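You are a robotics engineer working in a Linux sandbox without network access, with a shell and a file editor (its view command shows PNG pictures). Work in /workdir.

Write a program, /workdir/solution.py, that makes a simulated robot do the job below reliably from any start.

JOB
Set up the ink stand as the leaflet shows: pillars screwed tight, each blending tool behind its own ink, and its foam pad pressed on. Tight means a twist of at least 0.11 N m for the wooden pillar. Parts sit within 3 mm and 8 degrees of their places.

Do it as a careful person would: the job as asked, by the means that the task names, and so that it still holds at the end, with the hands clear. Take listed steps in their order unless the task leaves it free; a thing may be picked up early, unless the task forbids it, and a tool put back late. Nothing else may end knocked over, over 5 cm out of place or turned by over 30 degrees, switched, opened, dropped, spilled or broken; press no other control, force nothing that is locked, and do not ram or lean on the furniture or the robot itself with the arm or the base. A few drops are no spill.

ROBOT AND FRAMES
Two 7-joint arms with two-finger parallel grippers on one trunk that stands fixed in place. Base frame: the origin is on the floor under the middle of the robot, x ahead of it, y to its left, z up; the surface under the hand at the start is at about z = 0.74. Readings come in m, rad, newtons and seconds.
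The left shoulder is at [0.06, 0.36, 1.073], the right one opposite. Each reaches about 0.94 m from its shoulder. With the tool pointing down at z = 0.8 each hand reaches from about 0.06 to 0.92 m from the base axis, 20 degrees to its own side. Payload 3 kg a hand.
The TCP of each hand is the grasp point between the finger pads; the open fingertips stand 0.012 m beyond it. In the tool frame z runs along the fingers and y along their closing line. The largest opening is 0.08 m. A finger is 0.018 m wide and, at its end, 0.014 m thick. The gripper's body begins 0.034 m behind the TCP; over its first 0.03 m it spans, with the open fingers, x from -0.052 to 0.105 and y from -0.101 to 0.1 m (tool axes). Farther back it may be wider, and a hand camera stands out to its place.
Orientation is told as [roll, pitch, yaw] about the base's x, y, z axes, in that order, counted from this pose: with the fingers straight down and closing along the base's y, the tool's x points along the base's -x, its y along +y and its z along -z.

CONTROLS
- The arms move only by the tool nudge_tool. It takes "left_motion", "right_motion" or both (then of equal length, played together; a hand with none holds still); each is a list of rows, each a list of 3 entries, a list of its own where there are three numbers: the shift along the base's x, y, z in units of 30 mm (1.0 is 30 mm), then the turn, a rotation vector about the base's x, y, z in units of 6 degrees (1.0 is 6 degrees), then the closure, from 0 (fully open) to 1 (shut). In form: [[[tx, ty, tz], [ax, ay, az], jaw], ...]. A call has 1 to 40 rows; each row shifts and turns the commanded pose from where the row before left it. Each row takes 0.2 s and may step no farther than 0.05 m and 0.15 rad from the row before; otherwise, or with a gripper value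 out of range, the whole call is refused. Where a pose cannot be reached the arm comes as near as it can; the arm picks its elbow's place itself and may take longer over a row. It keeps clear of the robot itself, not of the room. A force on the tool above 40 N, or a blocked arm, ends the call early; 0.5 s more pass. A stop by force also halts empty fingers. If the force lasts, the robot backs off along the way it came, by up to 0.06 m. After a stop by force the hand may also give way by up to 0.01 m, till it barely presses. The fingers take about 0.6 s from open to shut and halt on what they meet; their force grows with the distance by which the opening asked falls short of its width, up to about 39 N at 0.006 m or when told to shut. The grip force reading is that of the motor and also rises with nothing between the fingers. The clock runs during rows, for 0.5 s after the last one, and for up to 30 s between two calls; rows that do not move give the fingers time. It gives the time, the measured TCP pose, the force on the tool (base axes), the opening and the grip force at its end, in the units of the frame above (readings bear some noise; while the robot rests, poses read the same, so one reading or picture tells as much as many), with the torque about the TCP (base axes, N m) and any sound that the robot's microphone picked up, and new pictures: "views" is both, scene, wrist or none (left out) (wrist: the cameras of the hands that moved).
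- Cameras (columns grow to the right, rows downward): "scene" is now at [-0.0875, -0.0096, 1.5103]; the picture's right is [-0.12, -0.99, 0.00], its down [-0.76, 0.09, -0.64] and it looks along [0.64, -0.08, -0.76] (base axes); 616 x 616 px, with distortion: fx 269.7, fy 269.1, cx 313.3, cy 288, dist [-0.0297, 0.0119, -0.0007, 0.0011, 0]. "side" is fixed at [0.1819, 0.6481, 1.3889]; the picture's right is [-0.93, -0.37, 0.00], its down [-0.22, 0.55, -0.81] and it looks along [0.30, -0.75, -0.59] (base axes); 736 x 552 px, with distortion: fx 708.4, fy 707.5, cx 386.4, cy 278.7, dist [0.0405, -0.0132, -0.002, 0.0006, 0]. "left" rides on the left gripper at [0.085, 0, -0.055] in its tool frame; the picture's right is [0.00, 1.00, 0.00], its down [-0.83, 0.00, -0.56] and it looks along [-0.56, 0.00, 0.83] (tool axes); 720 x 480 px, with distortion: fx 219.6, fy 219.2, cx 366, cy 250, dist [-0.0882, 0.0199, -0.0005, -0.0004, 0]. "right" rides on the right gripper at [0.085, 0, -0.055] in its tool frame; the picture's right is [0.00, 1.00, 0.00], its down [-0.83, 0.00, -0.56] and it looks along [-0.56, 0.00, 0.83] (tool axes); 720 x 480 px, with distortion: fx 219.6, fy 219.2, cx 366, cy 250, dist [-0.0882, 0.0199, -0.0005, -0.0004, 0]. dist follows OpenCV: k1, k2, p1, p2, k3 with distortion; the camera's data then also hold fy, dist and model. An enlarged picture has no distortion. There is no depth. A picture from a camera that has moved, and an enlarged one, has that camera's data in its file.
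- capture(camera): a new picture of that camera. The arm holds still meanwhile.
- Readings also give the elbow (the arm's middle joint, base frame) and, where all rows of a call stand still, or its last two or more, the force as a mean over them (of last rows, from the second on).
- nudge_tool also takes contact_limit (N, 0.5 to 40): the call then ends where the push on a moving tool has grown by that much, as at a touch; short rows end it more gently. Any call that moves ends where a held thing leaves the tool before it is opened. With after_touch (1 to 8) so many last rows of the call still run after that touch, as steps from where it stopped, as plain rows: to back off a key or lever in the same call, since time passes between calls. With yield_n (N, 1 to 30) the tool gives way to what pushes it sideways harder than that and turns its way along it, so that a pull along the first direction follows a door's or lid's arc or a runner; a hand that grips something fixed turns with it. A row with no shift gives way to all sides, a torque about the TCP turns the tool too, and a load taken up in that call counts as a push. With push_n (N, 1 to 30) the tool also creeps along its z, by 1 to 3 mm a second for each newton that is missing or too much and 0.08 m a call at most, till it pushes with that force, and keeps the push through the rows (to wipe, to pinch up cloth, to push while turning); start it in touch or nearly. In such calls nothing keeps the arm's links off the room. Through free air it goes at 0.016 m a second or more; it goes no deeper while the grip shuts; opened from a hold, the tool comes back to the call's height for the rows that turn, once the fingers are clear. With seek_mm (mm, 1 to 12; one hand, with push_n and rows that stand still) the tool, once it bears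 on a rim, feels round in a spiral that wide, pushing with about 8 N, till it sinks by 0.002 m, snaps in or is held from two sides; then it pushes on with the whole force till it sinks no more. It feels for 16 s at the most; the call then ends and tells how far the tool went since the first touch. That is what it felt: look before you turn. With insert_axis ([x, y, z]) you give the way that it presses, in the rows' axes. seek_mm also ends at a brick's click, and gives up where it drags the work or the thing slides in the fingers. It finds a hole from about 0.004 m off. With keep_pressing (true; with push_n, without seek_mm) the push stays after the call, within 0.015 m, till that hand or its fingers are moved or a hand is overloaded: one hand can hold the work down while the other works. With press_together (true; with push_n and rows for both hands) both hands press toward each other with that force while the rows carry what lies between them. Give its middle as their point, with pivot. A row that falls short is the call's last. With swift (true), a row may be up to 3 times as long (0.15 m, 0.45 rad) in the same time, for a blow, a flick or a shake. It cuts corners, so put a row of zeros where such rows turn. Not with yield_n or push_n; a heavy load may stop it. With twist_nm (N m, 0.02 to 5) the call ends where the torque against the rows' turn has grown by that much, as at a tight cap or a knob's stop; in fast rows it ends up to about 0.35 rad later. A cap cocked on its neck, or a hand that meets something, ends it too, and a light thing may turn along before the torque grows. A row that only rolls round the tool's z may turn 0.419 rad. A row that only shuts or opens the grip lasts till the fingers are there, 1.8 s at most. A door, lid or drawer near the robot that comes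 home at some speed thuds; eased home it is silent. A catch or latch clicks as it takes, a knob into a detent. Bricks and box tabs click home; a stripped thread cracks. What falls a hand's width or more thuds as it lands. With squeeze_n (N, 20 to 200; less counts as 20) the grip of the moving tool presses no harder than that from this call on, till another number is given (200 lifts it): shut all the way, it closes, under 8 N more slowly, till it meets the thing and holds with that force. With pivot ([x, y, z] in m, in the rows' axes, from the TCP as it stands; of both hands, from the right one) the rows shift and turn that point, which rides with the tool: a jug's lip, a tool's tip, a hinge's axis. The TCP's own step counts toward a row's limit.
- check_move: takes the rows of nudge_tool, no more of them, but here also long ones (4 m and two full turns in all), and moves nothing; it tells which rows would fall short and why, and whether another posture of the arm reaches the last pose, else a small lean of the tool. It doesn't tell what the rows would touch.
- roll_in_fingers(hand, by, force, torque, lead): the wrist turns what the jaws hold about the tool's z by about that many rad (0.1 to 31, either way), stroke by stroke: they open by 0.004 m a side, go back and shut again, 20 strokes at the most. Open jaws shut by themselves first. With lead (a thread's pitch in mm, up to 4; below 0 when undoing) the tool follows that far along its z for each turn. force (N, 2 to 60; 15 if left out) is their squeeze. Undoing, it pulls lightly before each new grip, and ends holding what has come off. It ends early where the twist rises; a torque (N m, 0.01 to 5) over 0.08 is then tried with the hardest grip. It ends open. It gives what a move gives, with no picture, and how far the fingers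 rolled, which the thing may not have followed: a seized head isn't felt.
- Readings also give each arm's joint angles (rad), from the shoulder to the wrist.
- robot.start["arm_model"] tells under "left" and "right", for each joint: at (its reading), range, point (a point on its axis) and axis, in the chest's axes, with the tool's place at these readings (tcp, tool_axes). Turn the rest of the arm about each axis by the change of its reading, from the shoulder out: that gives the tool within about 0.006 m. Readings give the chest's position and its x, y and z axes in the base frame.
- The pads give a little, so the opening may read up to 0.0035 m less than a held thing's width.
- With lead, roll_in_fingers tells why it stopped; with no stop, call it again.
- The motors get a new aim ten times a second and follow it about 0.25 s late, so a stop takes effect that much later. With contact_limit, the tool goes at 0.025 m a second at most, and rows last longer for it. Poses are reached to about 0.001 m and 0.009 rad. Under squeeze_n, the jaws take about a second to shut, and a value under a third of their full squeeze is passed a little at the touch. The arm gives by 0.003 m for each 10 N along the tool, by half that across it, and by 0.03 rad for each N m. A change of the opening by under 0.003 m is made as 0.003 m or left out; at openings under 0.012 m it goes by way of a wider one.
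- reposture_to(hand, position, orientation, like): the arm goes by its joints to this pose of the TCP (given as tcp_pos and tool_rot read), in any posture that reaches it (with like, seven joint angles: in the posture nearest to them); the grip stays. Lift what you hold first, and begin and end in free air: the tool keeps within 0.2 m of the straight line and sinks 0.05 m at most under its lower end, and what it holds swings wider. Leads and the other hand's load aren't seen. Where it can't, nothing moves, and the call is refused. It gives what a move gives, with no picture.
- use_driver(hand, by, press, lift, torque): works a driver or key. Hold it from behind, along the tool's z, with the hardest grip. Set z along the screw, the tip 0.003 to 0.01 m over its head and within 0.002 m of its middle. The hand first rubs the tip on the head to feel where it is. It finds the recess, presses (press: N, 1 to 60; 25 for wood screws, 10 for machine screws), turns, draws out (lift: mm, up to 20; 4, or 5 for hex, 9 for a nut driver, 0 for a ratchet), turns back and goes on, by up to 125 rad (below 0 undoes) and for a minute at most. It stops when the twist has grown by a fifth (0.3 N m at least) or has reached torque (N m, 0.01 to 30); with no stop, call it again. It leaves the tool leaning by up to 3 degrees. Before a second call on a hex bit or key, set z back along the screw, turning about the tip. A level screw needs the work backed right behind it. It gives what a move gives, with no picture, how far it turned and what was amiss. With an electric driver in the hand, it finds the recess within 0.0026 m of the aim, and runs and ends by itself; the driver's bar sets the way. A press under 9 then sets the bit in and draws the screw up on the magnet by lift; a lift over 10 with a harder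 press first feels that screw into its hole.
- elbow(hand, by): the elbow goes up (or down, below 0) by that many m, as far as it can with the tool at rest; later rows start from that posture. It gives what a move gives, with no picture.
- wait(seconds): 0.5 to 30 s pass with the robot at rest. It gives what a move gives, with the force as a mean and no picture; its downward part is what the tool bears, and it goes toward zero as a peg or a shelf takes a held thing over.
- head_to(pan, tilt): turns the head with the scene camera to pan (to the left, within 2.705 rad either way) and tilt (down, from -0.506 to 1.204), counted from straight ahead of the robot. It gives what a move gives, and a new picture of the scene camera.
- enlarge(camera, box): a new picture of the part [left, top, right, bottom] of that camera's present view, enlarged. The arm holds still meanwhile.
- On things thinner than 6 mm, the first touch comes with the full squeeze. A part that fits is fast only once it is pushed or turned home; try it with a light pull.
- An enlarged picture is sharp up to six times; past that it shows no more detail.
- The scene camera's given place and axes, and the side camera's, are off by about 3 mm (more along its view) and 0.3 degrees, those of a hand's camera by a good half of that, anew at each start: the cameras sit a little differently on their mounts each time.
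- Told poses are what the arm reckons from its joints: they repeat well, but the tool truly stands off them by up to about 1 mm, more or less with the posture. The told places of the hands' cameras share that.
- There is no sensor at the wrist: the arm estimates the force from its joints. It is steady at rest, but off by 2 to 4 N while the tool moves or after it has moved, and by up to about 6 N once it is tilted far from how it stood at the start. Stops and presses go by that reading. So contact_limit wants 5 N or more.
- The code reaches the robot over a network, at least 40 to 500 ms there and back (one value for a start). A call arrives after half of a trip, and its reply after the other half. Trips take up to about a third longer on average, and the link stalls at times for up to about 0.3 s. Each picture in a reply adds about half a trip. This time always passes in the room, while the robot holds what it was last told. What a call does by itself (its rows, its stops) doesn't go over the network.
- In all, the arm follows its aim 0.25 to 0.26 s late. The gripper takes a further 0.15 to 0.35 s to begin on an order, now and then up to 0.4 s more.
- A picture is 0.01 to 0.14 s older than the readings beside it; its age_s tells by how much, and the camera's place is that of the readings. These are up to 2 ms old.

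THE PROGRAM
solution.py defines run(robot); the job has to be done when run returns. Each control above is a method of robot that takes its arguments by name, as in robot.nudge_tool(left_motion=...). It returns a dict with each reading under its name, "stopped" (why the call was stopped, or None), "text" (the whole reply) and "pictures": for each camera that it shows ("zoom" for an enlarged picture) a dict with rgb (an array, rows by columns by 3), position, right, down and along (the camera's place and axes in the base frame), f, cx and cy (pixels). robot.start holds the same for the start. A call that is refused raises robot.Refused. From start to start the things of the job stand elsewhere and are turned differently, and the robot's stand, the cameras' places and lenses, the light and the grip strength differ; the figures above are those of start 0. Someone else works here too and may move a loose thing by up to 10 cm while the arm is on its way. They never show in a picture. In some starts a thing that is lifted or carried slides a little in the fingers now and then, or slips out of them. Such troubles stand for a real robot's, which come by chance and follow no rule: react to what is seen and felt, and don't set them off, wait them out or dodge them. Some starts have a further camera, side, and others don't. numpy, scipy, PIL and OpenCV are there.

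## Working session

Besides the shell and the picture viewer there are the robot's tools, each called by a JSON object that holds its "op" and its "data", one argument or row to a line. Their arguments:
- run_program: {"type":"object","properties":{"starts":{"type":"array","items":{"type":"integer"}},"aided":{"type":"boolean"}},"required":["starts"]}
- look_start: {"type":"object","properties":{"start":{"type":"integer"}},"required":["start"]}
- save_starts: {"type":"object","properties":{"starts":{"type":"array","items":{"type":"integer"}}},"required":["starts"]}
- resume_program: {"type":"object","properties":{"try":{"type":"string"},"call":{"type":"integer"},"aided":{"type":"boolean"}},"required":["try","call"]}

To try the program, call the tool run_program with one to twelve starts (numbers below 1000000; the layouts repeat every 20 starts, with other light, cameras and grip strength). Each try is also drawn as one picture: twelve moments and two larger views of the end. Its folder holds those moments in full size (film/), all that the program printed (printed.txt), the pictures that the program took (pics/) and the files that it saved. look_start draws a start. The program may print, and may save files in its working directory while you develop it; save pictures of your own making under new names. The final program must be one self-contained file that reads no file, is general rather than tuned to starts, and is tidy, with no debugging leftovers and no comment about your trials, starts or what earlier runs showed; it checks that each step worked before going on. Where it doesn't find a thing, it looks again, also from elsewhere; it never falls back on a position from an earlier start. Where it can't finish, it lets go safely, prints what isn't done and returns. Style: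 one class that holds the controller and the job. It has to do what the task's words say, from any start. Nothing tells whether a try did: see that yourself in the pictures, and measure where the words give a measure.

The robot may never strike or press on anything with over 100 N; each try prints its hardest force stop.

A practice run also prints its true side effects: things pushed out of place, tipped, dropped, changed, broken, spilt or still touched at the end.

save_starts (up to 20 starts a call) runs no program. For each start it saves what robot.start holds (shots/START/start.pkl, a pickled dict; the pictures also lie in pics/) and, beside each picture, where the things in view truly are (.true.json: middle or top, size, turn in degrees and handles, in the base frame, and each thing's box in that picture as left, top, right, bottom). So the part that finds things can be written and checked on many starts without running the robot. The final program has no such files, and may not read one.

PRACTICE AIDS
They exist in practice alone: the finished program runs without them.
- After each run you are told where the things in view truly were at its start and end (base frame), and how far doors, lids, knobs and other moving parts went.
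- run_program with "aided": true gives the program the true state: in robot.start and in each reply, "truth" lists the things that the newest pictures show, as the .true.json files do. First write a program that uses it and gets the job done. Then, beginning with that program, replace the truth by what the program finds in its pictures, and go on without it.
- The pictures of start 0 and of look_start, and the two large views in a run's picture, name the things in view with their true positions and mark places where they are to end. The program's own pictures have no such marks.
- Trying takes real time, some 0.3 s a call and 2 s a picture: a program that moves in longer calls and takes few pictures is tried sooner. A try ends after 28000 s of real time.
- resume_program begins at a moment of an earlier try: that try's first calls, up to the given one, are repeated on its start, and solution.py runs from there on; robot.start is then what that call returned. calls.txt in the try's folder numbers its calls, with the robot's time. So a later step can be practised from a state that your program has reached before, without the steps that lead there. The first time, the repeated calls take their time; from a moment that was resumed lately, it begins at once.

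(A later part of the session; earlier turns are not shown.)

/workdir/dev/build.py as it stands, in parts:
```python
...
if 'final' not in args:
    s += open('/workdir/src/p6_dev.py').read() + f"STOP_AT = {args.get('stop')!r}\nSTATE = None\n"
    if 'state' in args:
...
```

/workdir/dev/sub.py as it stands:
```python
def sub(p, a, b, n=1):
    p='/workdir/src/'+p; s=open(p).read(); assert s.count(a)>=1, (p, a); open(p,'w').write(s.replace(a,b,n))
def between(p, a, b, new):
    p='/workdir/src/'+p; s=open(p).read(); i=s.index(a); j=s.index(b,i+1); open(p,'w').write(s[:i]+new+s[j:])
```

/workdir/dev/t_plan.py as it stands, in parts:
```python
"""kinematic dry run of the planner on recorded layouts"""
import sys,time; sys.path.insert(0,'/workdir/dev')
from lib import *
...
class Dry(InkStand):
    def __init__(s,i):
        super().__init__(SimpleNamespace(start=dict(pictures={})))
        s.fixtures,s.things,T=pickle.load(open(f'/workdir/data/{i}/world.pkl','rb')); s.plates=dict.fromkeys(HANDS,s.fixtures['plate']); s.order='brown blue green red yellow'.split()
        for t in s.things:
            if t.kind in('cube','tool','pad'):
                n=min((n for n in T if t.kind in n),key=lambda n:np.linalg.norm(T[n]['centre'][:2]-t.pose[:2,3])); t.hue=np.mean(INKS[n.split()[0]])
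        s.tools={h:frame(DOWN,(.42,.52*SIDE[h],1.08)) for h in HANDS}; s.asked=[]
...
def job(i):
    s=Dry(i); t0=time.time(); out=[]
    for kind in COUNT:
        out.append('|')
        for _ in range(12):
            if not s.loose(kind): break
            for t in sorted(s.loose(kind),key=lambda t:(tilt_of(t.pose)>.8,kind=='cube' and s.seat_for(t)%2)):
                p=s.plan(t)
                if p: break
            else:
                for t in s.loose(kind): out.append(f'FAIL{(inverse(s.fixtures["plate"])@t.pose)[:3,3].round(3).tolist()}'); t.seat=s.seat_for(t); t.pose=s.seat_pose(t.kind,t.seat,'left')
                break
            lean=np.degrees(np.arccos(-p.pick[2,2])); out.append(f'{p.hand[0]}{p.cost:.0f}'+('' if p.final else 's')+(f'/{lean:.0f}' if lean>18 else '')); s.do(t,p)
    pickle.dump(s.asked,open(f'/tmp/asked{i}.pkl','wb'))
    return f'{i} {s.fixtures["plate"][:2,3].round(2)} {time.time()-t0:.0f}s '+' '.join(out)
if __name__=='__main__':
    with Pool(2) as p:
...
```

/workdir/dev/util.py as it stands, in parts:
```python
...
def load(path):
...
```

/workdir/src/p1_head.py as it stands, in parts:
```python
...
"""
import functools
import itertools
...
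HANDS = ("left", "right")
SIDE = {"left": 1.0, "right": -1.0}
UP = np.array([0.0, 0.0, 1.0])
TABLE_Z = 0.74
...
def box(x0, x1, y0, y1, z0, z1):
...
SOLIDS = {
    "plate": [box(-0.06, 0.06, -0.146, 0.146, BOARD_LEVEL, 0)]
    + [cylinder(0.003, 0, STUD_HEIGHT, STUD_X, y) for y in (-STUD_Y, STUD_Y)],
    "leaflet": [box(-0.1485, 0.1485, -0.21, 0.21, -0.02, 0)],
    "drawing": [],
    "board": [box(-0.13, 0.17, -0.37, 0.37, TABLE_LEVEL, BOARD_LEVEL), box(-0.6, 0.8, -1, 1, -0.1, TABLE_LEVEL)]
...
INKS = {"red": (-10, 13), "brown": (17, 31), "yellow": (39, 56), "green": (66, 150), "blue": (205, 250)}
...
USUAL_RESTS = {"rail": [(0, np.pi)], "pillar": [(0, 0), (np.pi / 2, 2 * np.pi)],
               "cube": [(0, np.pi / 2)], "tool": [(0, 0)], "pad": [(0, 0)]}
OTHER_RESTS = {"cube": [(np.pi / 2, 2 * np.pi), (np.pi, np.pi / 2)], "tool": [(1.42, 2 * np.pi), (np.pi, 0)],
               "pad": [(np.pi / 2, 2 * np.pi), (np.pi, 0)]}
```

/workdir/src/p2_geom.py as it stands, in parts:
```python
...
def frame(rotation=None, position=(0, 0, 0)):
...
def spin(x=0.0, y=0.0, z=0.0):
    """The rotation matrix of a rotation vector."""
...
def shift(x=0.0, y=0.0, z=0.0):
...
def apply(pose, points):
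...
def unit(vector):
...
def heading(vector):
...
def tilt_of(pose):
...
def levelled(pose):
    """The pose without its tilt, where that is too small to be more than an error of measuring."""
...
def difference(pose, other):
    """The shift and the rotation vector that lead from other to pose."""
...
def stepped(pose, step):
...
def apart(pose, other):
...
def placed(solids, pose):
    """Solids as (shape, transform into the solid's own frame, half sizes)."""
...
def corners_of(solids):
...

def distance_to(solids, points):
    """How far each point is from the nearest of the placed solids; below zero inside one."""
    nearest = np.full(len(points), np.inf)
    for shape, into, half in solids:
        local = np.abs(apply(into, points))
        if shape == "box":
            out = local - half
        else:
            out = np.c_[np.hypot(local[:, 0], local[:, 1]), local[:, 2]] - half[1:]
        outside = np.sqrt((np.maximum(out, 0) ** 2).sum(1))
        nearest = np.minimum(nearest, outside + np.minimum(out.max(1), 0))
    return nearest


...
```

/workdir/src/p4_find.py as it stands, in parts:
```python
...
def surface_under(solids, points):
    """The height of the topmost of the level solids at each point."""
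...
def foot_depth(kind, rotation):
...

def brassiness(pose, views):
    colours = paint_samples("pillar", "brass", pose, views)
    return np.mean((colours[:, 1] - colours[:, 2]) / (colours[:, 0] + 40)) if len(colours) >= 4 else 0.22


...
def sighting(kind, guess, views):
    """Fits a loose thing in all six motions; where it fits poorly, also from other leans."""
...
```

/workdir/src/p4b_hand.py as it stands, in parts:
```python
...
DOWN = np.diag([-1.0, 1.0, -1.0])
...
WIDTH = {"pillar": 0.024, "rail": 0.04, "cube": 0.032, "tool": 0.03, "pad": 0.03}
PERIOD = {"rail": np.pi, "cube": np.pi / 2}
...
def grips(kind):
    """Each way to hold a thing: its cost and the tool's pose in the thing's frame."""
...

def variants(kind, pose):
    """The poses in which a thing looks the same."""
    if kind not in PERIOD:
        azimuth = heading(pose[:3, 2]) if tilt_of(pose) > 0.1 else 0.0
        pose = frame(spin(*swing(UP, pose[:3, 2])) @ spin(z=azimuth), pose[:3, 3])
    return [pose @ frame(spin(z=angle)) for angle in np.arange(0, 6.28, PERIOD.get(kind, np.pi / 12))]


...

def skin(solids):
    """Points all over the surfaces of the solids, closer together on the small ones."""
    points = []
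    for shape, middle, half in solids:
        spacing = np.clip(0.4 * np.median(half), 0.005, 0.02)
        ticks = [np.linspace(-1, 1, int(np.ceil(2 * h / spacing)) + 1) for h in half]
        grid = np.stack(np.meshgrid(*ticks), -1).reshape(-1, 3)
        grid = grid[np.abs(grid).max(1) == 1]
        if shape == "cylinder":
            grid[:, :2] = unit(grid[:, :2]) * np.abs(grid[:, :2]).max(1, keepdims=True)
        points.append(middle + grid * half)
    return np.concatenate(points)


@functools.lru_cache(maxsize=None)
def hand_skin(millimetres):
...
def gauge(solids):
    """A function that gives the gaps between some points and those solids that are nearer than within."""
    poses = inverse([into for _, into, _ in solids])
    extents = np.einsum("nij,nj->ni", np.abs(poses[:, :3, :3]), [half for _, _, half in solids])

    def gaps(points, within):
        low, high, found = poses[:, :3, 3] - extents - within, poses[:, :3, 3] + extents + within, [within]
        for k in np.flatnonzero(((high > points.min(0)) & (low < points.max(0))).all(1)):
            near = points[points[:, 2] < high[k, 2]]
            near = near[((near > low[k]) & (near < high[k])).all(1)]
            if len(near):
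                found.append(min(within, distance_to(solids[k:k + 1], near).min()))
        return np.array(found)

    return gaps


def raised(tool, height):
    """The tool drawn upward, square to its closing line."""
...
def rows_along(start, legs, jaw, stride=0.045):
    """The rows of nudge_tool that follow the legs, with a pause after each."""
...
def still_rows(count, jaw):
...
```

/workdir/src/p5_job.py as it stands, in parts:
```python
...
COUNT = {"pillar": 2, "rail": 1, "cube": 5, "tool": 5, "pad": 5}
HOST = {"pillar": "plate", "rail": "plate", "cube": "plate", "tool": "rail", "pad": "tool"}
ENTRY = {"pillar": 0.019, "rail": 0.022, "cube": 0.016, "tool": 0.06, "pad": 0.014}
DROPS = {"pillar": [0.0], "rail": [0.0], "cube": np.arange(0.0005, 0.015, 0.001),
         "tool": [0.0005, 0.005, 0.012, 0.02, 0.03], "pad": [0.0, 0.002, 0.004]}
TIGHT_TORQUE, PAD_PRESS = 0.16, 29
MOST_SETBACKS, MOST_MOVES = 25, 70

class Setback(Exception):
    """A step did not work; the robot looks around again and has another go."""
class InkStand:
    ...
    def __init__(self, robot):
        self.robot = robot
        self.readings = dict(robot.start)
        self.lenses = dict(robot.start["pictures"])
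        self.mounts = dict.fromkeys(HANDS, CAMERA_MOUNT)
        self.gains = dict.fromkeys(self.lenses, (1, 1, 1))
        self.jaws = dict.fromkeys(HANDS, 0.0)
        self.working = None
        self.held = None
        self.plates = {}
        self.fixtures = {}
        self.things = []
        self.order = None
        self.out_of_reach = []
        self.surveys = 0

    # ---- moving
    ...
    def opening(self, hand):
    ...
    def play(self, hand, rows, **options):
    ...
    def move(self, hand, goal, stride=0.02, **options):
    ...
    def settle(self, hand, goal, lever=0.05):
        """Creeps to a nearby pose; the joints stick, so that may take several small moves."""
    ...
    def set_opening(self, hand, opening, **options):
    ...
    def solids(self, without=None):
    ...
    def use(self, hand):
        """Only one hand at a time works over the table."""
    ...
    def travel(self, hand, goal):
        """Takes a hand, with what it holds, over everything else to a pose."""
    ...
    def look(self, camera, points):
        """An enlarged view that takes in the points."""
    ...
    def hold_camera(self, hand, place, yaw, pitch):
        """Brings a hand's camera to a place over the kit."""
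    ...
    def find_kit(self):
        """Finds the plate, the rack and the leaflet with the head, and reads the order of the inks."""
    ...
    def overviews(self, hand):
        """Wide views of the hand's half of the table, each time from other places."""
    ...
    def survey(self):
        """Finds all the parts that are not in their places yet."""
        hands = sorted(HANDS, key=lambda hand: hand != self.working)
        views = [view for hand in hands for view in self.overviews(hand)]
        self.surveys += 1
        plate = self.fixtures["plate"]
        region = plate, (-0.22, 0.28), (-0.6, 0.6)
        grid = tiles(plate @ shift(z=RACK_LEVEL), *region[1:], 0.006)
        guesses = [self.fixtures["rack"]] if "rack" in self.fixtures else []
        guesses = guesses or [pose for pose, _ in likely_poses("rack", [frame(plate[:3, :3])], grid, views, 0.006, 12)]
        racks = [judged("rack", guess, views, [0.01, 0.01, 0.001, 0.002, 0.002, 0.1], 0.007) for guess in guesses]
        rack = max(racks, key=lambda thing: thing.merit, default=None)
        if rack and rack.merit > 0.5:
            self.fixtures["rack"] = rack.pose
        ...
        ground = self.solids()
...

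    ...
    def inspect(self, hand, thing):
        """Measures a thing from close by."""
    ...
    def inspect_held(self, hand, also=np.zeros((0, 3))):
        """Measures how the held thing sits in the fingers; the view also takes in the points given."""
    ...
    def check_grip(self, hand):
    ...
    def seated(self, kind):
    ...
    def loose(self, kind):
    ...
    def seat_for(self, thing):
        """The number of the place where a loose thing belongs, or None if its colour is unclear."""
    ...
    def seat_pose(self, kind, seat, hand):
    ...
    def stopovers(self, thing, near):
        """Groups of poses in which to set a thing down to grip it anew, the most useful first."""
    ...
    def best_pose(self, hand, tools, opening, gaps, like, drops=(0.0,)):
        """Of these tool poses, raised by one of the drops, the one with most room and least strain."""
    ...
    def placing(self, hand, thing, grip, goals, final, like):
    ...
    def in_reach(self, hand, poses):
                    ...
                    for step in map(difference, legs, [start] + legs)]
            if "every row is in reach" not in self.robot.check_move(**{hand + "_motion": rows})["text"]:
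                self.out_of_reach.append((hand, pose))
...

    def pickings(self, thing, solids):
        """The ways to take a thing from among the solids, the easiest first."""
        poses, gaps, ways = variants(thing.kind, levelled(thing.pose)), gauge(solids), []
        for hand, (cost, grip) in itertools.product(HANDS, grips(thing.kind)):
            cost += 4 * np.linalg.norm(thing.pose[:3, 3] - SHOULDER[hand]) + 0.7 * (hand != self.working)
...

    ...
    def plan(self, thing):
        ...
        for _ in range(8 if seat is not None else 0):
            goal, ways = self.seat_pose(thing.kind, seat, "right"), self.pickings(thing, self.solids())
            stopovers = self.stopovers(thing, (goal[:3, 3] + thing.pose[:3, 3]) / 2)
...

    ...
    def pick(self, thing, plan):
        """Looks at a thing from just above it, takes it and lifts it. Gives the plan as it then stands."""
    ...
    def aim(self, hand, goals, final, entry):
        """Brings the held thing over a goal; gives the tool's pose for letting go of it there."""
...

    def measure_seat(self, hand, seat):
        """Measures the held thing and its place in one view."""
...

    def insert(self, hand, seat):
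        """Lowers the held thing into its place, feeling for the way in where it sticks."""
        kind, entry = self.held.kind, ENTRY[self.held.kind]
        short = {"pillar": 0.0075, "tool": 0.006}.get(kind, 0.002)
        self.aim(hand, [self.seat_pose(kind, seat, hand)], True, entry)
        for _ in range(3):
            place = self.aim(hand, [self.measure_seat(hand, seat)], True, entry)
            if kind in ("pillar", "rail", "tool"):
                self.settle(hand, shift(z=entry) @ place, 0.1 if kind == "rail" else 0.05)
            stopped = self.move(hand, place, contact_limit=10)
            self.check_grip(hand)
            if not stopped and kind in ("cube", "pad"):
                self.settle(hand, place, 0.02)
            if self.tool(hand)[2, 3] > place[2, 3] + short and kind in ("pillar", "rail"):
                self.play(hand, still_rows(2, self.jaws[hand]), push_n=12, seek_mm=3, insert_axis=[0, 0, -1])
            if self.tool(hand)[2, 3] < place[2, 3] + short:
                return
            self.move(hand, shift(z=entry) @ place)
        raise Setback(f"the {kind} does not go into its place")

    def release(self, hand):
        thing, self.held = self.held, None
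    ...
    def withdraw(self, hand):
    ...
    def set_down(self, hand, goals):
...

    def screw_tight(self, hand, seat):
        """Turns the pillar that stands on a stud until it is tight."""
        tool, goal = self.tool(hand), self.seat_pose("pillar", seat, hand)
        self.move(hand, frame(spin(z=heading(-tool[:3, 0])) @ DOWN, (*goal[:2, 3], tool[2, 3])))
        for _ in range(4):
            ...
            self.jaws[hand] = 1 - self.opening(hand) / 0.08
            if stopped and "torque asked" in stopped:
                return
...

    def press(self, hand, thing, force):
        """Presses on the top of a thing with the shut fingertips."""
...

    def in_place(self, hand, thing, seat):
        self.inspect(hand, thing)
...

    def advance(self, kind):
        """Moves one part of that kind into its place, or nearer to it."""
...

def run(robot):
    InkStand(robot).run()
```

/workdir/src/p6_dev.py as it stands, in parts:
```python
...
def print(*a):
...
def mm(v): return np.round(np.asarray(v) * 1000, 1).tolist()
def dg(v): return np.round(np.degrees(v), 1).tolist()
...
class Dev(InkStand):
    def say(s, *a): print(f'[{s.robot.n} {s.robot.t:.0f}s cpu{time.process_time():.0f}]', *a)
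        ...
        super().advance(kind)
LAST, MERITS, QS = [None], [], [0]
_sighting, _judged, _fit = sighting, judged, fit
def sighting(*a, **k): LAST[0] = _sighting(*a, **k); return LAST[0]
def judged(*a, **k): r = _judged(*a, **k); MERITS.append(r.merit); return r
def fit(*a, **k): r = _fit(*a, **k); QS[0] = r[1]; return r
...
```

```bash
cd /workdir && PYTHONPATH=dev python - <<'E'
from sub import *
F='p5_job.py'
sub(F,'[0.01, 0.01, 0.001, 0.002, 0.002, 0.1], 0.007)','[0.01, 0.01, 0.0001, 0.0005, 0.0005, 0.1], 0.007)')
sub('p4_find.py','''def brassiness(''','''def unsunk(kind, pose, ground):
    """The pose, raised by as much as it seems to have sunk into the ground."""
    points = apply(pose, skin(SOLIDS[kind][:1]))
    depths = surface_under(ground, points) - points[:, 2]
    return shift(z=max(0, depths.max()) if depths.max() < 0.005 else 0) @ pose


def brassiness(''')
s=open('src/p4b_hand.py').read(); i=s.index('def skin('); j=s.index('@functools'); sk=s[i:j]
open('src/p4b_hand.py','w').write(s[:i]+s[j:]); sub('p2_geom.py','def distance_to(',sk+'def distance_to(')
sub(F,'''    def pickings(self, thing, solids):
        """The ways to take a thing from among the solids, the easiest first."""
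        poses, gaps, ways = variants(thing.kind, levelled(thing.pose)), gauge(solids), []
''','''    def pickings(self, thing):
        """The ways to take a thing, the easiest first."""
        poses = variants(thing.kind, unsunk(thing.kind, levelled(thing.pose), self.solids(thing)))
        gaps, ways = gauge(self.solids()), []
''')
sub(F,'self.pickings(thing, self.solids())','self.pickings(thing)')
sub(F,'TIGHT_TORQUE, PAD_PRESS = 0.16, 29\nMOST_SETBACKS, MOST_MOVES = 25, 70','TIGHT_TORQUE, PAD_PRESS, DRAG_PRESS = 0.16, 19, 7\nMOST_SETBACKS, MOST_MOVES = 7, 70')
sub('p4b_hand.py','''def variants(''','''def touches(point):
    """Tool poses, the more upright ones first, in which the shut fingertips rest on a point."""
    for lean in np.radians([0, -11, 11, -22, 22, -35, 35]):
        yield [frame(spin(z=yaw) @ spin(y=lean) @ DOWN, point) @ shift(0.009 * np.sign(lean), 0, -0.012)
               for yaw in np.arange(24) * np.pi / 12]


def variants(''')
between(F,'    def insert(self','    def release(','''    def insert(self, hand, seat):
        """Lowers the held thing into its place, feeling for the way in where it sticks; gives that place."""
        kind, entry = self.held.kind, ENTRY[self.held.kind]
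        short = {"pillar": 0.0075, "tool": 0.006}.get(kind, 0.002)
        self.aim(hand, [self.seat_pose(kind, seat, hand)], True, entry)
        for _ in range(3):
            goal = self.measure_seat(hand, seat)
            place = self.aim(hand, [goal], True, entry)
            drop = (place @ self.held.in_hand)[2, 3] - goal[2, 3]
            self.settle(hand, shift(z=max(0, LINE_UP[kind] - drop)) @ place, 0.1 if kind == "rail" else 0.04)
            if drop < LINE_UP[kind]:
                self.move(hand, place, contact_limit=10)
            self.check_grip(hand)
            if self.tool(hand)[2, 3] > place[2, 3] + short and kind in ("pillar", "rail"):
                self.play(hand, still_rows(2, self.jaws[hand]), push_n=12, seek_mm=3, insert_axis=[0, 0, -1])
            if self.tool(hand)[2, 3] < place[2, 3] + short:
                return goal
            self.move(hand, shift(z=entry) @ place)
        raise Setback(f"the {kind} does not go into its place")

''')
sub(F,'DROPS = {','LINE_UP = {"pillar": 0.017, "rail": 0.02, "cube": 0.009, "tool": 0.057, "pad": 0.0015}\nDROPS = {')
sub(F,'"pad": [0.0, 0.002, 0.004]}','"pad": [0.0016, 0.003, 0.005]}')
between(F,'    def press(self','\n\ndef run(robot)','''    def press(self, hand, thing, force, slide=np.zeros(3)):
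        """Presses on the top of a thing with the shut fingertips, and slides it along if asked to."""
        top = np.r_[thing.pose[:2, 3], apply(thing.pose, skin(SOLIDS[thing.kind]))[:, 2].max() + 0.001]
        gaps = gauge(self.solids(thing))
        poses = (self.best_pose(hand, tools, 0, gaps, self.tool(hand))[1] for tools in touches(top))
        pose = next((pose for pose in poses if pose is not None), None)
        if pose is None:
            raise Setback(f"the fingertips cannot get at the {thing.kind}")
        self.set_opening(hand, 0, squeeze_n=200)
        self.travel(hand, shift(z=0.003) @ pose)
        idle = self.readings[hand + "_contact_force"][2]
        self.move(hand, shift(z=-0.004) @ pose, contact_limit=6)
        rows = rows_along(pose, [[shift(*slide) @ pose]], 1.0, 0.003) + still_rows(8, 1.0)
        self.play(hand, rows, push_n=force)
        felt = self.readings[hand + "_contact_force"][2] - idle
        self.withdraw(hand)
        self.set_opening(hand, WIDTH[thing.kind] + 0.012)
        if felt < force - DRAG_PRESS:
            raise Setback(f"the {thing.kind} did not take the press")

    def in_place(self, hand, thing, goal, slack):
        self.inspect(hand, thing)
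        error = min((difference(thing.pose, pose) for pose in variants(thing.kind, goal)), key=np.linalg.norm)
        turn = np.linalg.norm(error[3:]) if thing.kind in PERIOD else tilt_of(thing.pose)
        return max(np.hypot(error[0], error[1]), abs(error[2]) - 0.0004) < slack and turn < 0.1

    def fasten(self, hand, thing, seat, goal):
        """Screws or presses home a thing that has been put into its place, and checks how it sits."""
        if thing.kind == "pillar":
            self.screw_tight(hand, goal)
        self.withdraw(hand)
        good = self.in_place(hand, thing, goal, 0.0016 if thing.kind == "pad" else 0.0026)
        if thing.kind == "pad" and good:
            self.press(hand, thing, PAD_PRESS)
            good = self.in_place(hand, thing, goal, 0.0035)
        for _ in range(3):
            if thing.kind == "cube" and not good and apart(thing.pose, goal) < 0.012:
                way = (goal[:3, 3] - thing.pose[:3, 3]) * [1, 1, 0] + 0.02 * thing.pose[:3, 2] * [1, 1, 0]
                self.press(hand, thing, DRAG_PRESS, way)
                good = self.in_place(hand, thing, goal, 0.0026)
        thing.seat = seat if good else None

    def resume(self, thing, seat):
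        """Goes on with a thing that is found at its place."""
        hand, kind = self.working, thing.kind
        _, place = self.placing(hand, thing, grips(kind)[0][1], [self.seat_pose(kind, seat, hand)], True, self.tool(hand))
        if place is None:
            raise Setback(f"the hand cannot get at the {kind}")
        self.jaws[hand] = 1 - (WIDTH[kind] + 0.012) / 0.08
        self.travel(hand, raised(place, 0.03))
        self.inspect(hand, thing)
        goal = self.seat_in(self.look(hand, self.surroundings(kind, seat, hand)), hand, thing, seat)
        if kind == "pillar":
            if np.linalg.norm(thing.pose[:2, 3] - goal[:2, 3]) > 0.004:
                return
            self.move(hand, shift(*(thing.pose[:3, 3] - self.seat_pose(kind, seat, hand)[:3, 3])) @ place)
        self.fasten(hand, thing, seat, goal)

    def advance(self, kind):
        """Moves one part of that kind into its place, or nearer to it."""
        def urgency(thing):
            on_plate = distance_to(placed(SOLIDS["plate"], self.fixtures["plate"]), thing.pose[None, :3, 3])[0] < 0.04
            return not on_plate, tilt_of(thing.pose) > 0.8, kind == "cube" and (self.seat_for(thing) or 0) % 2

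        for thing in sorted(self.loose(kind), key=urgency):
            seat = self.seat_for(thing)
            if seat is not None and apart(thing.pose, self.seat_pose(kind, seat, "right")) < 0.01:
                self.resume(thing, seat)
                if thing.seat is not None:
                    return
            plan = self.plan(thing)
            if plan:
                break
        else:
            raise Setback(f"no {kind} can be found and gripped")
        plan = self.pick(thing, plan)
        if plan.final:
            seat = self.seat_for(thing)
            goal = self.insert(plan.hand, seat)
            self.release(plan.hand)
            thing.pose = min(variants(kind, goal), key=lambda pose: np.linalg.norm(pose - thing.pose))
            self.fasten(plan.hand, thing, seat, goal)
        else:
            self.set_down(plan.hand, plan.goals)

    def review(self):
        """Looks over the finished stand; a cube or pad that has left its place counts as loose again."""
        hand, views = self.working, []
        for y in (0.06, -0.06):
            self.hold_camera(hand, (-0.09, y, 0.21), 0, 0)
            views.append(self.look(hand, apply(self.plates[hand], corners_of([box(-0.06, 0.06, -0.12, 0.12, 0, 0.1)]))))
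        for thing in self.seated("cube") + self.seated("pad"):
            seen = sighting(thing.kind, thing.pose, views)
            if seen.merit < 0.45 or apart(seen.pose, thing.pose) > 0.005:
                thing.seat = None
        if self.unfinished():
            raise Setback("a part has left its place")

    def let_go(self):
        """Sets down whatever is held, on a free spot if it can, and draws the hand clear."""
        hand, thing = self.working, self.held
        if thing:
            with contextlib.suppress(Setback):
                self.set_opening(hand, 0)
                self.inspect_held(hand)
                for goals in self.stopovers(thing, thing.pose[:3, 3]):
                    if self.placing(hand, thing, inverse(thing.in_hand), goals, False, self.tool(hand))[0] < np.inf:
                        self.set_down(hand, goals)
                        break
        if self.held and self.opening(hand) > 0.004:
            self.move(hand, shift(z=TABLE_Z + 0.014 - self.tool(hand)[2, 3]) @ self.tool(hand), contact_limit=7)
            self.set_opening(hand, max(self.opening(hand), WIDTH[thing.kind]) + 0.008)
        self.held = None
        if hand:
            self.move(hand, shift(z=max(0.0, TABLE_Z + 0.17 - self.tool(hand)[2, 3])) @ self.tool(hand))

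    def unfinished(self):
        return [kind for kind in COUNT if len(self.seated(kind)) < COUNT[kind]]

    def work(self):
        """Looks around and builds on, until the stand is complete or a step does not work."""
        if not self.fixtures:
            self.find_kit()
        self.survey()
        while self.unfinished():
            self.moves += 1
            if self.moves > MOST_MOVES:
                return
            before = sum(thing.seat is not None for thing in self.things)
            self.advance(self.unfinished()[0])
            if sum(thing.seat is not None for thing in self.things) > before:
                self.setbacks = 0
        self.review()

    def run(self):
        while self.setbacks < MOST_SETBACKS:
            try:
                self.work()
                break
            except (Setback, self.robot.Refused) as setback:
                print("Setback:", setback)
                self.setbacks += 1
                self.let_go()
        with contextlib.suppress(Setback):
            self.use(None)
        for kind in self.unfinished():
            print(f"Not done: {COUNT[kind] - len(self.seated(kind))} of {COUNT[kind]} {kind}s are not in place.")
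''')
sub(F,'        self.surveys = 0\n','        self.surveys = self.moves = self.setbacks = 0\n')
between(F,'    def measure_seat(','    def insert(','''    def surroundings(self, kind, seat, hand):
        around = box(-0.07, 0.04, -0.04, 0.04, -0.03, 0) if kind == "pillar" else box(-0.03, 0.03, -0.03, 0.03, -0.02, 0)
        return apply(self.seat_pose(kind, seat, hand), corners_of([around]))

    def seat_in(self, view, hand, thing, seat):
        """A thing's place, as the view shows the part that is to take it."""
        host = HOST[thing.kind]
        goal, expected = self.seat_pose(thing.kind, seat, hand), self.seat_pose(host, seat, hand)
        view.screens += [solid for other in self.things if other.kind != host or apart(other.pose, expected) > 0.02
                         for solid in placed(SOLIDS[other.kind], other.pose)]
        pose, quality = fit(host, expected, [view], [0.001, 0.001, 0.0002, 0.0005, 0.0005, 0.002], 0.003)
        return pose @ inverse(expected) @ goal if quality > 0.35 else goal

    def measure_seat(self, hand, seat):
        """Measures the held thing and its place in one view."""
        view = self.inspect_held(hand, self.surroundings(self.held.kind, seat, hand))
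        return self.seat_in(view, hand, self.held, seat)

''')
sub(F,'''    def screw_tight(self, hand, seat):
        """Turns the pillar that stands on a stud until it is tight."""
        tool, goal = self.tool(hand), self.seat_pose("pillar", seat, hand)
''','''    def screw_tight(self, hand, goal):
        """Turns the pillar that stands on a stud until it is tight."""
        tool = self.tool(hand)
''')
sub('p1_head.py','import functools','import contextlib\nimport functools')
between('p6_dev.py','    def in_place(','    def advance','''    def in_place(s, hand, thing, goal, slack):
        ok = super().in_place(hand, thing, goal, slack); s.say('IN PLACE' if ok else 'NOT IN PLACE', thing.kind, mm(thing.pose[:3, 3] - goal[:3, 3]), dg(tilt_of(thing.pose))); return ok
    def resume(s, thing, seat): s.say('RESUME', thing.kind, seat); super().resume(thing, seat)
    def review(s):
        s.say('REVIEW'); SEEN.clear()
        try: super().review()
        finally: s.say('reviewed', [(round(r.merit, 2), round(1000 * apart(r.pose, g), 1)) for g, r in SEEN])
''')
sub('p6_dev.py','LAST, MERITS, QS = [None], [], [0]','LAST, MERITS, QS, SEEN = [None], [], [0], []')
sub('p6_dev.py','LAST[0] = _sighting(*a, **k); return','LAST[0] = _sighting(*a, **k); SEEN.append((a[1], LAST[0])); return')
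E
sed -i 's/np.arccos(-p.pick\[2,2\])/np.arccos(min(1,-p.pick[2,2]))/' dev/t_plan.py
OMP_NUM_THREADS=1 python dev/t_plan.py $(seq 0 19) | grep -c FAIL; python dev/build.py; python -m pyflakes solution.py 2>/dev/null | head
```

```text
2
['/workdir/src/p1_head.py', '/workdir/src/p2_geom.py', '/workdir/src/p3_vision.py', '/workdir/src/p4_find.py', '/workdir/src/p4b_hand.py', '/workdir/src/p5_job.py'] 1570 lines
```

```bash
cd /workdir && OMP_NUM_THREADS=1 python dev/t_plan.py $(seq 0 19) | grep FAIL
```

```text
3 [0.53 0.02] 6s | r3 r4s/21 r3 | r3 | r3 r4 r3 r3 r3/33 | l4 l3 l3 FAIL[0.127, 0.33, 0.048] FAIL[0.126, 0.228, 0.049] | l4 l3 l3 l2 l2
15 [0.42 0.02] 6s | r4s/20 r3 r3s r2 | r3 | r2 r2 r3 r2 r3/24 | l3 l2 l2 l2 FAIL[0.126, 0.332, 0.048] | l3 l2 l5/20 l2 l2
```

```bash
cd /workdir && PYTHONPATH=dev python - <<'E'
from sub import *
sub('p4_find.py','if depths.max() < 0.005 else 0','if depths.max() < (0.003 if kind == "cube" else 0.009) else 0')
E
OMP_NUM_THREADS=1 python dev/t_plan.py 3 15; python dev/build.py
```

```text
3 [0.53 0.02] 6s | r3 r4s/21 r3 | r3 | r3 r4 r3 r3 r3/33 | l4 l3 l3 l3 l3 | l4 l3 l3 l2 l2
15 [0.42 0.02] 7s | r4s/20 r3 r3s r2 | r3 | r2 r2 r3 r2 r3/24 | l3 l2 l2 l2 l2 | l3 l2 l5/20 l2 l2
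['/workdir/src/p1_head.py', '/workdir/src/p2_geom.py', '/workdir/src/p3_vision.py', '/workdir/src/p4_find.py', '/workdir/src/p4b_hand.py', '/workdir/src/p5_job.py'] 1570 lines
```

{"op": "run_program", "data": {
  "starts": [0,5,8,16],
  "aided": true
}}

```text
start 0: the program ran to its end; ended at 0 s after 0 calls; force stops 0; side effects: none; picture: runs/011_start0/film.png
truly, at the start (base frame, m): five hole rail middle [0.655, -0.08, 0.764], turned -90.0 degrees; brown ink cube middle [0.38, -0.335, 0.755], turned -170.0 degrees; brown blending tool middle [0.59, 0.175, 0.793], turned -90.0 degrees; brown foam pad middle [0.505, 0.19, 0.755], turned -90.0 degrees; blue ink cube middle [0.38, -0.217, 0.755], turned -93.0 degrees; blue blending tool middle [0.65, 0.15, 0.793], turned -90.0 degrees; blue foam pad middle [0.435, 0.22, 0.755], turned -90.0 degrees; green ink cube middle [0.567, -0.396, 0.76], turned -127.0 degrees; green blending tool middle [0.65, 0.2, 0.793], turned -90.0 degrees; green foam pad middle [0.505, 0.25, 0.755], turned -90.0 degrees; red ink cube middle [0.443, -0.263, 0.76], turned -93.0 degrees; red blending tool middle [0.59, 0.225, 0.793], turned -90.0 degrees; red foam pad middle [0.435, 0.16, 0.755], turned -90.0 degrees; yellow ink cube middle [0.399, -0.445, 0.76], turned -79.0 degrees; yellow blending tool middle [0.65, 0.25, 0.793], turned -90.0 degrees; yellow foam pad middle [0.525, 0.118, 0.755], turned 101.0 degrees
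truly, at the end (base frame, m): five hole rail middle [0.655, -0.08, 0.764], turned -90.0 degrees; brown ink cube middle [0.38, -0.335, 0.755], turned -170.0 degrees; brown blending tool middle [0.59, 0.175, 0.793], turned -90.0 degrees; brown foam pad middle [0.505, 0.19, 0.755], turned -90.0 degrees; blue ink cube middle [0.38, -0.217, 0.755], turned -93.0 degrees; blue blending tool middle [0.65, 0.15, 0.793], turned -90.0 degrees; blue foam pad middle [0.435, 0.22, 0.755], turned -90.0 degrees; green ink cube middle [0.567, -0.396, 0.76], turned -127.0 degrees; green blending tool middle [0.65, 0.2, 0.793], turned -90.0 degrees; green foam pad middle [0.505, 0.25, 0.755], turned -90.0 degrees; red ink cube middle [0.443, -0.263, 0.76], turned -93.0 degrees; red blending tool middle [0.59, 0.225, 0.793], turned -90.0 degrees; red foam pad middle [0.435, 0.16, 0.755], turned -90.0 degrees; yellow ink cube middle [0.399, -0.445, 0.76], turned -79.0 degrees; yellow blending tool middle [0.65, 0.25, 0.793], turned -90.0 degrees; yellow foam pad middle [0.525, 0.118, 0.755], turned 101.0 degrees
[0 0s cpu0] END ['pillar', 'rail', 'cube', 'tool', 'pad']

start 5: the program ran to its end; ended at 0 s after 0 calls; force stops 0; side effects: none; picture: runs/011_start5/film.png
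truly, at the start (base frame, m): five hole rail middle [0.705, -0.08, 0.764], turned -90.0 degrees; brown ink cube middle [0.56, -0.423, 0.76], turned -173.0 degrees; brown blending tool middle [0.64, 0.175, 0.793], turned -90.0 degrees; brown foam pad middle [0.555, 0.19, 0.755], turned -90.0 degrees; blue ink cube middle [0.638, -0.459, 0.757], turned 52.0 degrees; blue blending tool middle [0.7, 0.15, 0.793], turned -90.0 degrees; blue foam pad middle [0.485, 0.22, 0.755], turned -90.0 degrees; green ink cube middle [0.477, -0.189, 0.76], turned -15.0 degrees; green blending tool middle [0.7, 0.2, 0.793], turned -90.0 degrees; green foam pad middle [0.539, 0.247, 0.755], turned -76.0 degrees; red ink cube middle [0.66, -0.356, 0.76], turned 117.0 degrees; red blending tool middle [0.64, 0.225, 0.793], turned -90.0 degrees; red foam pad middle [0.485, 0.16, 0.755], turned -90.0 degrees; yellow ink cube middle [0.491, -0.441, 0.76], turned -71.0 degrees; yellow blending tool middle [0.7, 0.25, 0.793], turned -90.0 degrees; yellow foam pad middle [0.555, 0.13, 0.755], turned -90.0 degrees
truly, at the end (base frame, m): five hole rail middle [0.705, -0.08, 0.764], turned -90.0 degrees; brown ink cube middle [0.56, -0.423, 0.76], turned -173.0 degrees; brown blending tool middle [0.64, 0.175, 0.793], turned -90.0 degrees; brown foam pad middle [0.555, 0.19, 0.755], turned -90.0 degrees; blue ink cube middle [0.638, -0.459, 0.757], turned 52.0 degrees; blue blending tool middle [0.7, 0.15, 0.793], turned -90.0 degrees; blue foam pad middle [0.485, 0.22, 0.755], turned -90.0 degrees; green ink cube middle [0.477, -0.189, 0.76], turned -15.0 degrees; green blending tool middle [0.7, 0.2, 0.793], turned -90.0 degrees; green foam pad middle [0.539, 0.247, 0.755], turned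 -76.0 degrees; red ink cube middle [0.66, -0.356, 0.76], turned 117.0 degrees; red blending tool middle [0.64, 0.225, 0.793], turned -90.0 degrees; red foam pad middle [0.485, 0.16, 0.755], turned -90.0 degrees; yellow ink cube middle [0.491, -0.441, 0.76], turned -71.0 degrees; yellow blending tool middle [0.7, 0.25, 0.793], turned -90.0 degrees; yellow foam pad middle [0.555, 0.13, 0.755], turned -90.0 degrees
[0 0s cpu0] END ['pillar', 'rail', 'cube', 'tool', 'pad']

start 8: the program ran to its end; ended at 0 s after 0 calls; force stops 0; side effects: none; picture: runs/011_start8/film.png
truly, at the start (base frame, m): five hole rail middle [0.555, -0.03, 0.764], turned -90.0 degrees; brown ink cube middle [0.489, -0.332, 0.76], turned -178.0 degrees; brown blending tool middle [0.49, 0.225, 0.793], turned -90.0 degrees; brown foam pad middle [0.405, 0.24, 0.755], turned -90.0 degrees; blue ink cube middle [0.313, -0.149, 0.76], turned -15.0 degrees; blue blending tool middle [0.55, 0.2, 0.793], turned -90.0 degrees; blue foam pad middle [0.349, 0.265, 0.755], turned -45.0 degrees; green ink cube middle [0.344, -0.372, 0.76], turned -90.0 degrees; green blending tool middle [0.55, 0.25, 0.793], turned -90.0 degrees; green foam pad middle [0.405, 0.3, 0.755], turned -90.0 degrees; red ink cube middle [0.566, -0.347, 0.76], turned 166.0 degrees; red blending tool middle [0.49, 0.275, 0.793], turned -90.0 degrees; red foam pad middle [0.335, 0.21, 0.755], turned -90.0 degrees; yellow ink cube middle [0.294, -0.413, 0.755], turned -116.0 degrees; yellow blending tool middle [0.55, 0.3, 0.793], turned -90.0 degrees; yellow foam pad middle [0.405, 0.18, 0.755], turned -90.0 degrees
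truly, at the end (base frame, m): five hole rail middle [0.555, -0.03, 0.764], turned -90.0 degrees; brown ink cube middle [0.489, -0.332, 0.76], turned -178.0 degrees; brown blending tool middle [0.49, 0.225, 0.793], turned -90.0 degrees; brown foam pad middle [0.405, 0.24, 0.755], turned -90.0 degrees; blue ink cube middle [0.313, -0.149, 0.76], turned -15.0 degrees; blue blending tool middle [0.55, 0.2, 0.793], turned -90.0 degrees; blue foam pad middle [0.349, 0.265, 0.755], turned -45.0 degrees; green ink cube middle [0.344, -0.372, 0.76], turned -90.0 degrees; green blending tool middle [0.55, 0.25, 0.793], turned -90.0 degrees; green foam pad middle [0.405, 0.3, 0.755], turned -90.0 degrees; red ink cube middle [0.566, -0.347, 0.76], turned 166.0 degrees; red blending tool middle [0.49, 0.275, 0.793], turned -90.0 degrees; red foam pad middle [0.335, 0.21, 0.755], turned -90.0 degrees; yellow ink cube middle [0.294, -0.413, 0.755], turned -116.0 degrees; yellow blending tool middle [0.55, 0.3, 0.793], turned -90.0 degrees; yellow foam pad middle [0.405, 0.18, 0.755], turned -90.0 degrees
[0 0s cpu0] END ['pillar', 'rail', 'cube', 'tool', 'pad']

start 16: the program ran to its end; ended at 0 s after 0 calls; force stops 0; side effects: none; picture: runs/011_start16/film.png
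truly, at the start (base frame, m): five hole rail middle [0.555, -0.08, 0.764], turned -90.0 degrees; brown ink cube middle [0.315, -0.008, 0.76], turned 134.0 degrees; brown blending tool middle [0.49, 0.175, 0.793], turned -90.0 degrees; brown foam pad middle [0.405, 0.19, 0.755], turned -90.0 degrees; blue ink cube middle [0.332, -0.198, 0.76], turned 16.0 degrees; blue blending tool middle [0.55, 0.15, 0.793], turned -90.0 degrees; blue foam pad middle [0.334, 0.21, 0.755], turned -52.0 degrees; green ink cube middle [0.352, -0.44, 0.76], turned -127.0 degrees; green blending tool middle [0.55, 0.2, 0.793], turned -90.0 degrees; green foam pad middle [0.405, 0.25, 0.755], turned -90.0 degrees; red ink cube middle [0.282, -0.273, 0.756], turned -141.0 degrees; red blending tool middle [0.49, 0.225, 0.793], turned -90.0 degrees; red foam pad middle [0.335, 0.16, 0.755], turned -90.0 degrees; yellow ink cube middle [0.287, -0.062, 0.757], turned -114.0 degrees; yellow blending tool middle [0.55, 0.25, 0.793], turned -90.0 degrees; yellow foam pad middle [0.405, 0.13, 0.755], turned -90.0 degrees
truly, at the end (base frame, m): five hole rail middle [0.555, -0.08, 0.764], turned -90.0 degrees; brown ink cube middle [0.315, -0.008, 0.76], turned 134.0 degrees; brown blending tool middle [0.49, 0.175, 0.793], turned -90.0 degrees; brown foam pad middle [0.405, 0.19, 0.755], turned -90.0 degrees; blue ink cube middle [0.332, -0.198, 0.76], turned 16.0 degrees; blue blending tool middle [0.55, 0.15, 0.793], turned -90.0 degrees; blue foam pad middle [0.334, 0.21, 0.755], turned -52.0 degrees; green ink cube middle [0.352, -0.44, 0.76], turned -127.0 degrees; green blending tool middle [0.55, 0.2, 0.793], turned -90.0 degrees; green foam pad middle [0.405, 0.25, 0.755],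 turned -90.0 degrees; red ink cube middle [0.282, -0.273, 0.756], turned -141.0 degrees; red blending tool middle [0.49, 0.225, 0.793], turned -90.0 degrees; red foam pad middle [0.335, 0.16, 0.755], turned -90.0 degrees; yellow ink cube middle [0.287, -0.062, 0.757], turned -114.0 degrees; yellow blending tool middle [0.55, 0.25, 0.793], turned -90.0 degrees; yellow foam pad middle [0.405, 0.13, 0.755], turned -90.0 degrees
[0 0s cpu0] END ['pillar', 'rail', 'cube', 'tool', 'pad']
```

```bash
cd /workdir && cat runs/011_start0/trace.txt | tail -8; python - <<'E'
import pickle
s=pickle.load(open('/workdir/shots/0/start.pkl','rb')); print(s['arm_model']['left']); print([k for k in s])
E
```

```text
    _assert_stacked_square(a)
    ~~~~~~~~~~~~~~~~~~~~~~^^^
    raise LinAlgError('%d-dimensional array given. Array must be '
            'at least two-dimensional' % a.ndim)
numpy.linalg.LinAlgError: 1-dimensional array given. Array must be at least two-dimensional

[0 0s cpu0] END ['pillar', 'rail', 'cube', 'tool', 'pad']
{'at': [0.32446, 0.00698, 0.10577, 2.05862, -0.00087, 1.076, 0.43057], 'range': [[-2.86234, 2.86234], [-1.72788, 1.72788], [-2.86234, 2.86234], [0.10472, 3.03687], [-2.86234, 2.86234], [-0.57596, 3.12414], [-3.64774, 2.07694]], 'point': [[0.06, 0.36, 0.0], [0.06, 0.36, 0.0], [0.0621, 0.3593, 0.316], [0.1371, 0.3249, 0.3154], [0.4798, 0.1675, 0.2057], [0.4798, 0.1675, 0.2057], [0.5597, 0.1307, 0.0986]], 'axis': [[0.0, 0.0, -1.0], [0.3188, 0.9478, 0.0], [-0.0066, 0.0022, -1.0], [0.4172, 0.9088, -0.0007], [-0.7996, 0.3675, 0.4749], [0.4176, 0.9086, 0.0001], [0.0001, -0.0001, 1.0]], 'slides': [False, False, False, False, False, False, False], 'tcp': [0.5597, 0.1308, -0.0014], 'tool_axes': [[-1.0, 0.0002, 0.0001], [0.0002, 1.0, 0.0001], [-0.0001, 0.0001, -1.0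]]}
['stopped', 'text', 'time', 'left_tcp_pos', 'left_tool_rot', 'left_contact_force', 'left_wrist_torque', 'left_opening', 'left_finger_force', 'left_joint angles', 'left_elbow', 'right_tcp_pos', 'right_tool_rot', 'right_contact_force', 'right_wrist_torque', 'right_opening', 'right_finger_force', 'right_joint angles', 'right_elbow', 'chest position', 'chest axes', 'head pan, tilt', 'pictures', 'arm_model']
```

```bash
cd /workdir && PYTHONPATH=dev python - <<'E'
from sub import *
sub('p4b_hand.py','''    poses = inverse([into for _, into, _ in solids])
    extents = np.einsum("nij,nj->ni", np.abs(poses[:, :3, :3]), [half for _, _, half in solids])
''','''    poses = inverse(np.reshape([into for _, into, _ in solids], (-1, 4, 4)))
    extents = (np.abs(poses[:, :3, :3]) * np.reshape([half for _, _, half in solids], (-1, 1, 3))).sum(2)
''')
E
cat > dev/mock.py <<'E'
"""mock.py slip_probability seeds... : runs the job on a kinematic stand-in with perfect sight and random drops"""
import sys,time,io,traceback; sys.path.insert(0,'/workdir/dev')
import lib
from lib import *
from multiprocessing import Pool
class Robot:
    class Refused(Exception): pass
    def __init__(s,seed,slip):
        s.rng=np.random.default_rng(seed); s.slip=slip; s.events=[]; s.n=0
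        s.fixtures,s.things,T=pickle.load(open(f'/workdir/data/{seed%20}/world.pkl','rb')); s.P=s.fixtures['plate']; s.fixtures['rack']=s.P@shift(.095,.279,.044)
        for t in s.things:
            if t.kind in('cube','tool','pad'):
                n=min((n for n in T if t.kind in n),key=lambda n:np.linalg.norm(T[n]['centre'][:2]-t.pose[:2,3])); t.hue=np.mean(INKS[n.split()[0]])
            t.pose=unsunk(t.kind,frame(None,t.pose[:3,3]) if t.kind in('tool','pad') else levelled(t.pose),s.solids(t))
        s.tools={h:frame(DOWN,(.42,.52*SIDE[h],1.08)) for h in HANDS}; s.open=dict.fromkeys(HANDS,.08); s.held=None; s.force=0; s.start=dict(s.reply(),pictures={})
    def solids(s,*without): return [x for k,p in list(s.fixtures.items())+[(t.kind,t.pose) for t in s.things if not any(t is w for w in without)] for x in placed(SOLIDS[k],p)]
    def reply(s,stopped=None):
        r=dict(stopped=stopped); s.n+=1
        for h in HANDS: r.update({h+'_tcp_pos':s.tools[h][:3,3].tolist(),h+'_tool_rot':Rotation.from_matrix(s.tools[h][:3,:3]@DOWN).as_euler('xyz').tolist(),h+'_opening':s.open[h],h+'_contact_force':[0,0,s.force]})
        return r
    def drop(s,t):
        rests=[r for r in USUAL_RESTS[t.kind]*2+OTHER_RESTS.get(t.kind,[]) if (t.kind,r[0]) in (('rail',0),('pillar',np.pi/2),('tool',1.42),('cube',0),('cube',np.pi/2),('cube',np.pi),('pad',0),('pad',np.pi),('pad',np.pi/2))]
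        for k in range(3000):
            R=spin(z=s.rng.uniform(0,6.3) if t.kind!='rail' else s.rng.normal()*.2)@spin(y=rests[s.rng.integers(len(rests))][0]); p=t.pose[:3,3]+s.rng.normal(size=3)*(.02+k*.0001)
            g=[x for k,q in s.fixtures.items() for x in placed(SOLIDS[k][:2],q)]; p[2]=surface_under(g,p[None])[0]+foot_depth(t.kind,R)
            if distance_to(s.solids(t),apply(frame(R,p),skin(SOLIDS[t.kind]))).min()>-.0005: break
        t.pose=frame(R,p); s.events.append(f'drop {t.kind} {(apply(inverse(s.P),p)*1000).round().astype(int).tolist()} t{np.degrees(tilt_of(t.pose)):.0f} h{np.degrees(heading(t.pose[:3,2])):.0f}')
    def nudge_tool(s,left_motion=None,right_motion=None,push_n=0,contact_limit=None,**k):
        h='left' if left_motion else 'right'; rows=left_motion or right_motion; assert len(rows)<=40; s.force=push_n
        for d,r,jaw in rows:
            step=np.r_[np.array(d)*.03,np.radians(6)*np.array(r)]; assert np.linalg.norm(step[:3])<=.05 and np.linalg.norm(step[3:])<=.15 and 0<=jaw<=1
            T=s.tools[h]=stepped(s.tools[h],step); want=.08*(1-jaw); near=min(s.things,key=lambda t:distance_to(placed(SOLIDS[t.kind],t.pose),apply(T,[[0,0,.009]]))[0])
            gap=distance_to(placed(SOLIDS[near.kind],near.pose),apply(T,[[0,0,.009]]))[0]
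            if s.held and s.held.hand==h:
                t=s.held; t.pose=T@t.grip
                if want>WIDTH[t.kind]:
                    s.held=None; s.open[h]=want
                    for seat in range(COUNT[t.kind]):
                        g=s.job.seat_pose(t.kind,seat,h)
                        if np.linalg.norm((g-t.pose)[:2,3])<.002 and tilt_of(t.pose)<.1: t.pose[2,3]=g[2,3]; break
                    else:
                        a=tilt_of(t.pose); b=min({'tool':[1.42,0,np.pi],'pad':[0,np.pi/2,np.pi] if abs(a-np.pi/2)<.3 else [0,np.pi]}.get(t.kind,[0,np.pi/2,np.pi]),key=lambda x:abs(x-a))
                        t.pose=stepped(t.pose,np.r_[0,0,0,unit(np.cross(UP,t.pose[:3,2]))*(b-a)]); t.pose[2,3]=surface_under(s.solids(t),t.pose[None,:3,3])[0]+(.0075 if (t.kind,b)==('tool',0) else foot_depth(t.kind,t.pose[:3,:3]))
                elif np.linalg.norm(step[:2])>.01 and s.rng.random()<s.slip and sum('drop' in e for e in s.events)<3:
                    s.held=None; s.open[h]=0; s.drop(t); return s.reply('the held thing left the tool')
            elif want<.02 and s.open[h]>WIDTH[near.kind] and gap<.002: s.held=near; near.hand=h; near.grip=inverse(T)@near.pose; s.open[h]=WIDTH[near.kind]-.001
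            else:
                s.open[h]=want
                if push_n and gap<.012: near.pose=shift(*step[:2])@near.pose
            if not contact_limit and not push_n and np.abs(step).max()>0:
                d=distance_to(s.solids(s.held,near if gap<.012 else None),apply(T,hand_skin(round(s.open[h]*1000)))).min()
                if d<-.001: s.events.append(f'HIT{d*1000:.0f}')
        return s.reply()
    def check_move(s,**k): return dict(text='every row is in reach')
    def roll_in_fingers(s,**k): return s.reply('torque asked')
class Job(InkStand):
    def look(s,camera,points): return SimpleNamespace(screens=[],pose=np.eye(4))
    def find_kit(s): s.fixtures=dict(s.robot.fixtures); s.plates=dict.fromkeys(HANDS,s.robot.P); s.order='brown blue green red yellow'.split()
    def survey(s):
        for h in HANDS: s.overviews(h)
        s.surveys+=1; s.things=[t for t in s.things if t.seat is not None]
        s.things+=[SimpleNamespace(kind=t.kind,pose=t.pose.copy(),hue=t.hue,seat=None,merit=1) for t in s.robot.things if not any(o.kind==t.kind and apart(o.pose,t.pose)<.005 for o in s.things)]
    def set_down(s,*a): s.robot.events.append('s'); super().set_down(*a)
def job(seed):
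    r=Robot(seed,float(sys.argv[1])); t0=time.time()
    def seen(kind,guess,*a,**k):
        t=min((t for t in r.things if t.kind==kind),key=lambda t:apart(t.pose,guess)); squash=guess[:3,:3]@guess[:3,:3].T
        v=t.pose@frame(spin(z=heading((t.pose[:3,:3].T@guess[:3,:3])[:,0]))) if kind not in PERIOD else min(variants(kind,t.pose),key=lambda p:np.linalg.norm(p-guess))
        return SimpleNamespace(kind=kind,pose=v if np.allclose(squash,np.eye(3),atol=1e-3) else guess,merit=float(apart(t.pose,guess)<.012),hue=t.hue,seat=None)
    lib.sighting=lib.judged=seen; lib.fit=lambda kind,guess,*a:(guess,1.0)
    j=r.job=Job(r); out=io.StringIO()
    try:
        with contextlib.redirect_stdout(out): j.run()
    except Exception: r.events.append(traceback.format_exc()[-500:])
    msgs=[m for m in dict.fromkeys(out.getvalue().splitlines()) if 'left the tool' not in m and 'Not done' not in m]
    return f"{seed} {'FAIL' if j.unfinished() else 'ok'} {time.time()-t0:.0f}s {r.n} calls: "+' '.join(r.events)[:600]+' '+' '.join(msgs)
if __name__=='__main__':
    with Pool(2) as p:
        for o in p.imap(job,map(int,sys.argv[2:])): print(o,flush=True)
E
OMP_NUM_THREADS=1 python dev/mock.py 0 0 5 8 16
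```

```text
0 ok 17s 259 calls: s s 
5 ok 15s 249 calls: s 
8 ok 17s 258 calls: s s 
16 ok 18s 247 calls: s 
```

```bash
cd /workdir && python dev/build.py >/dev/null; (OMP_NUM_THREADS=1 nohup python dev/mock.py 0.03 $(seq 0 39) > /tmp/mock.txt 2>&1 &)
```

```text
(no output)
```

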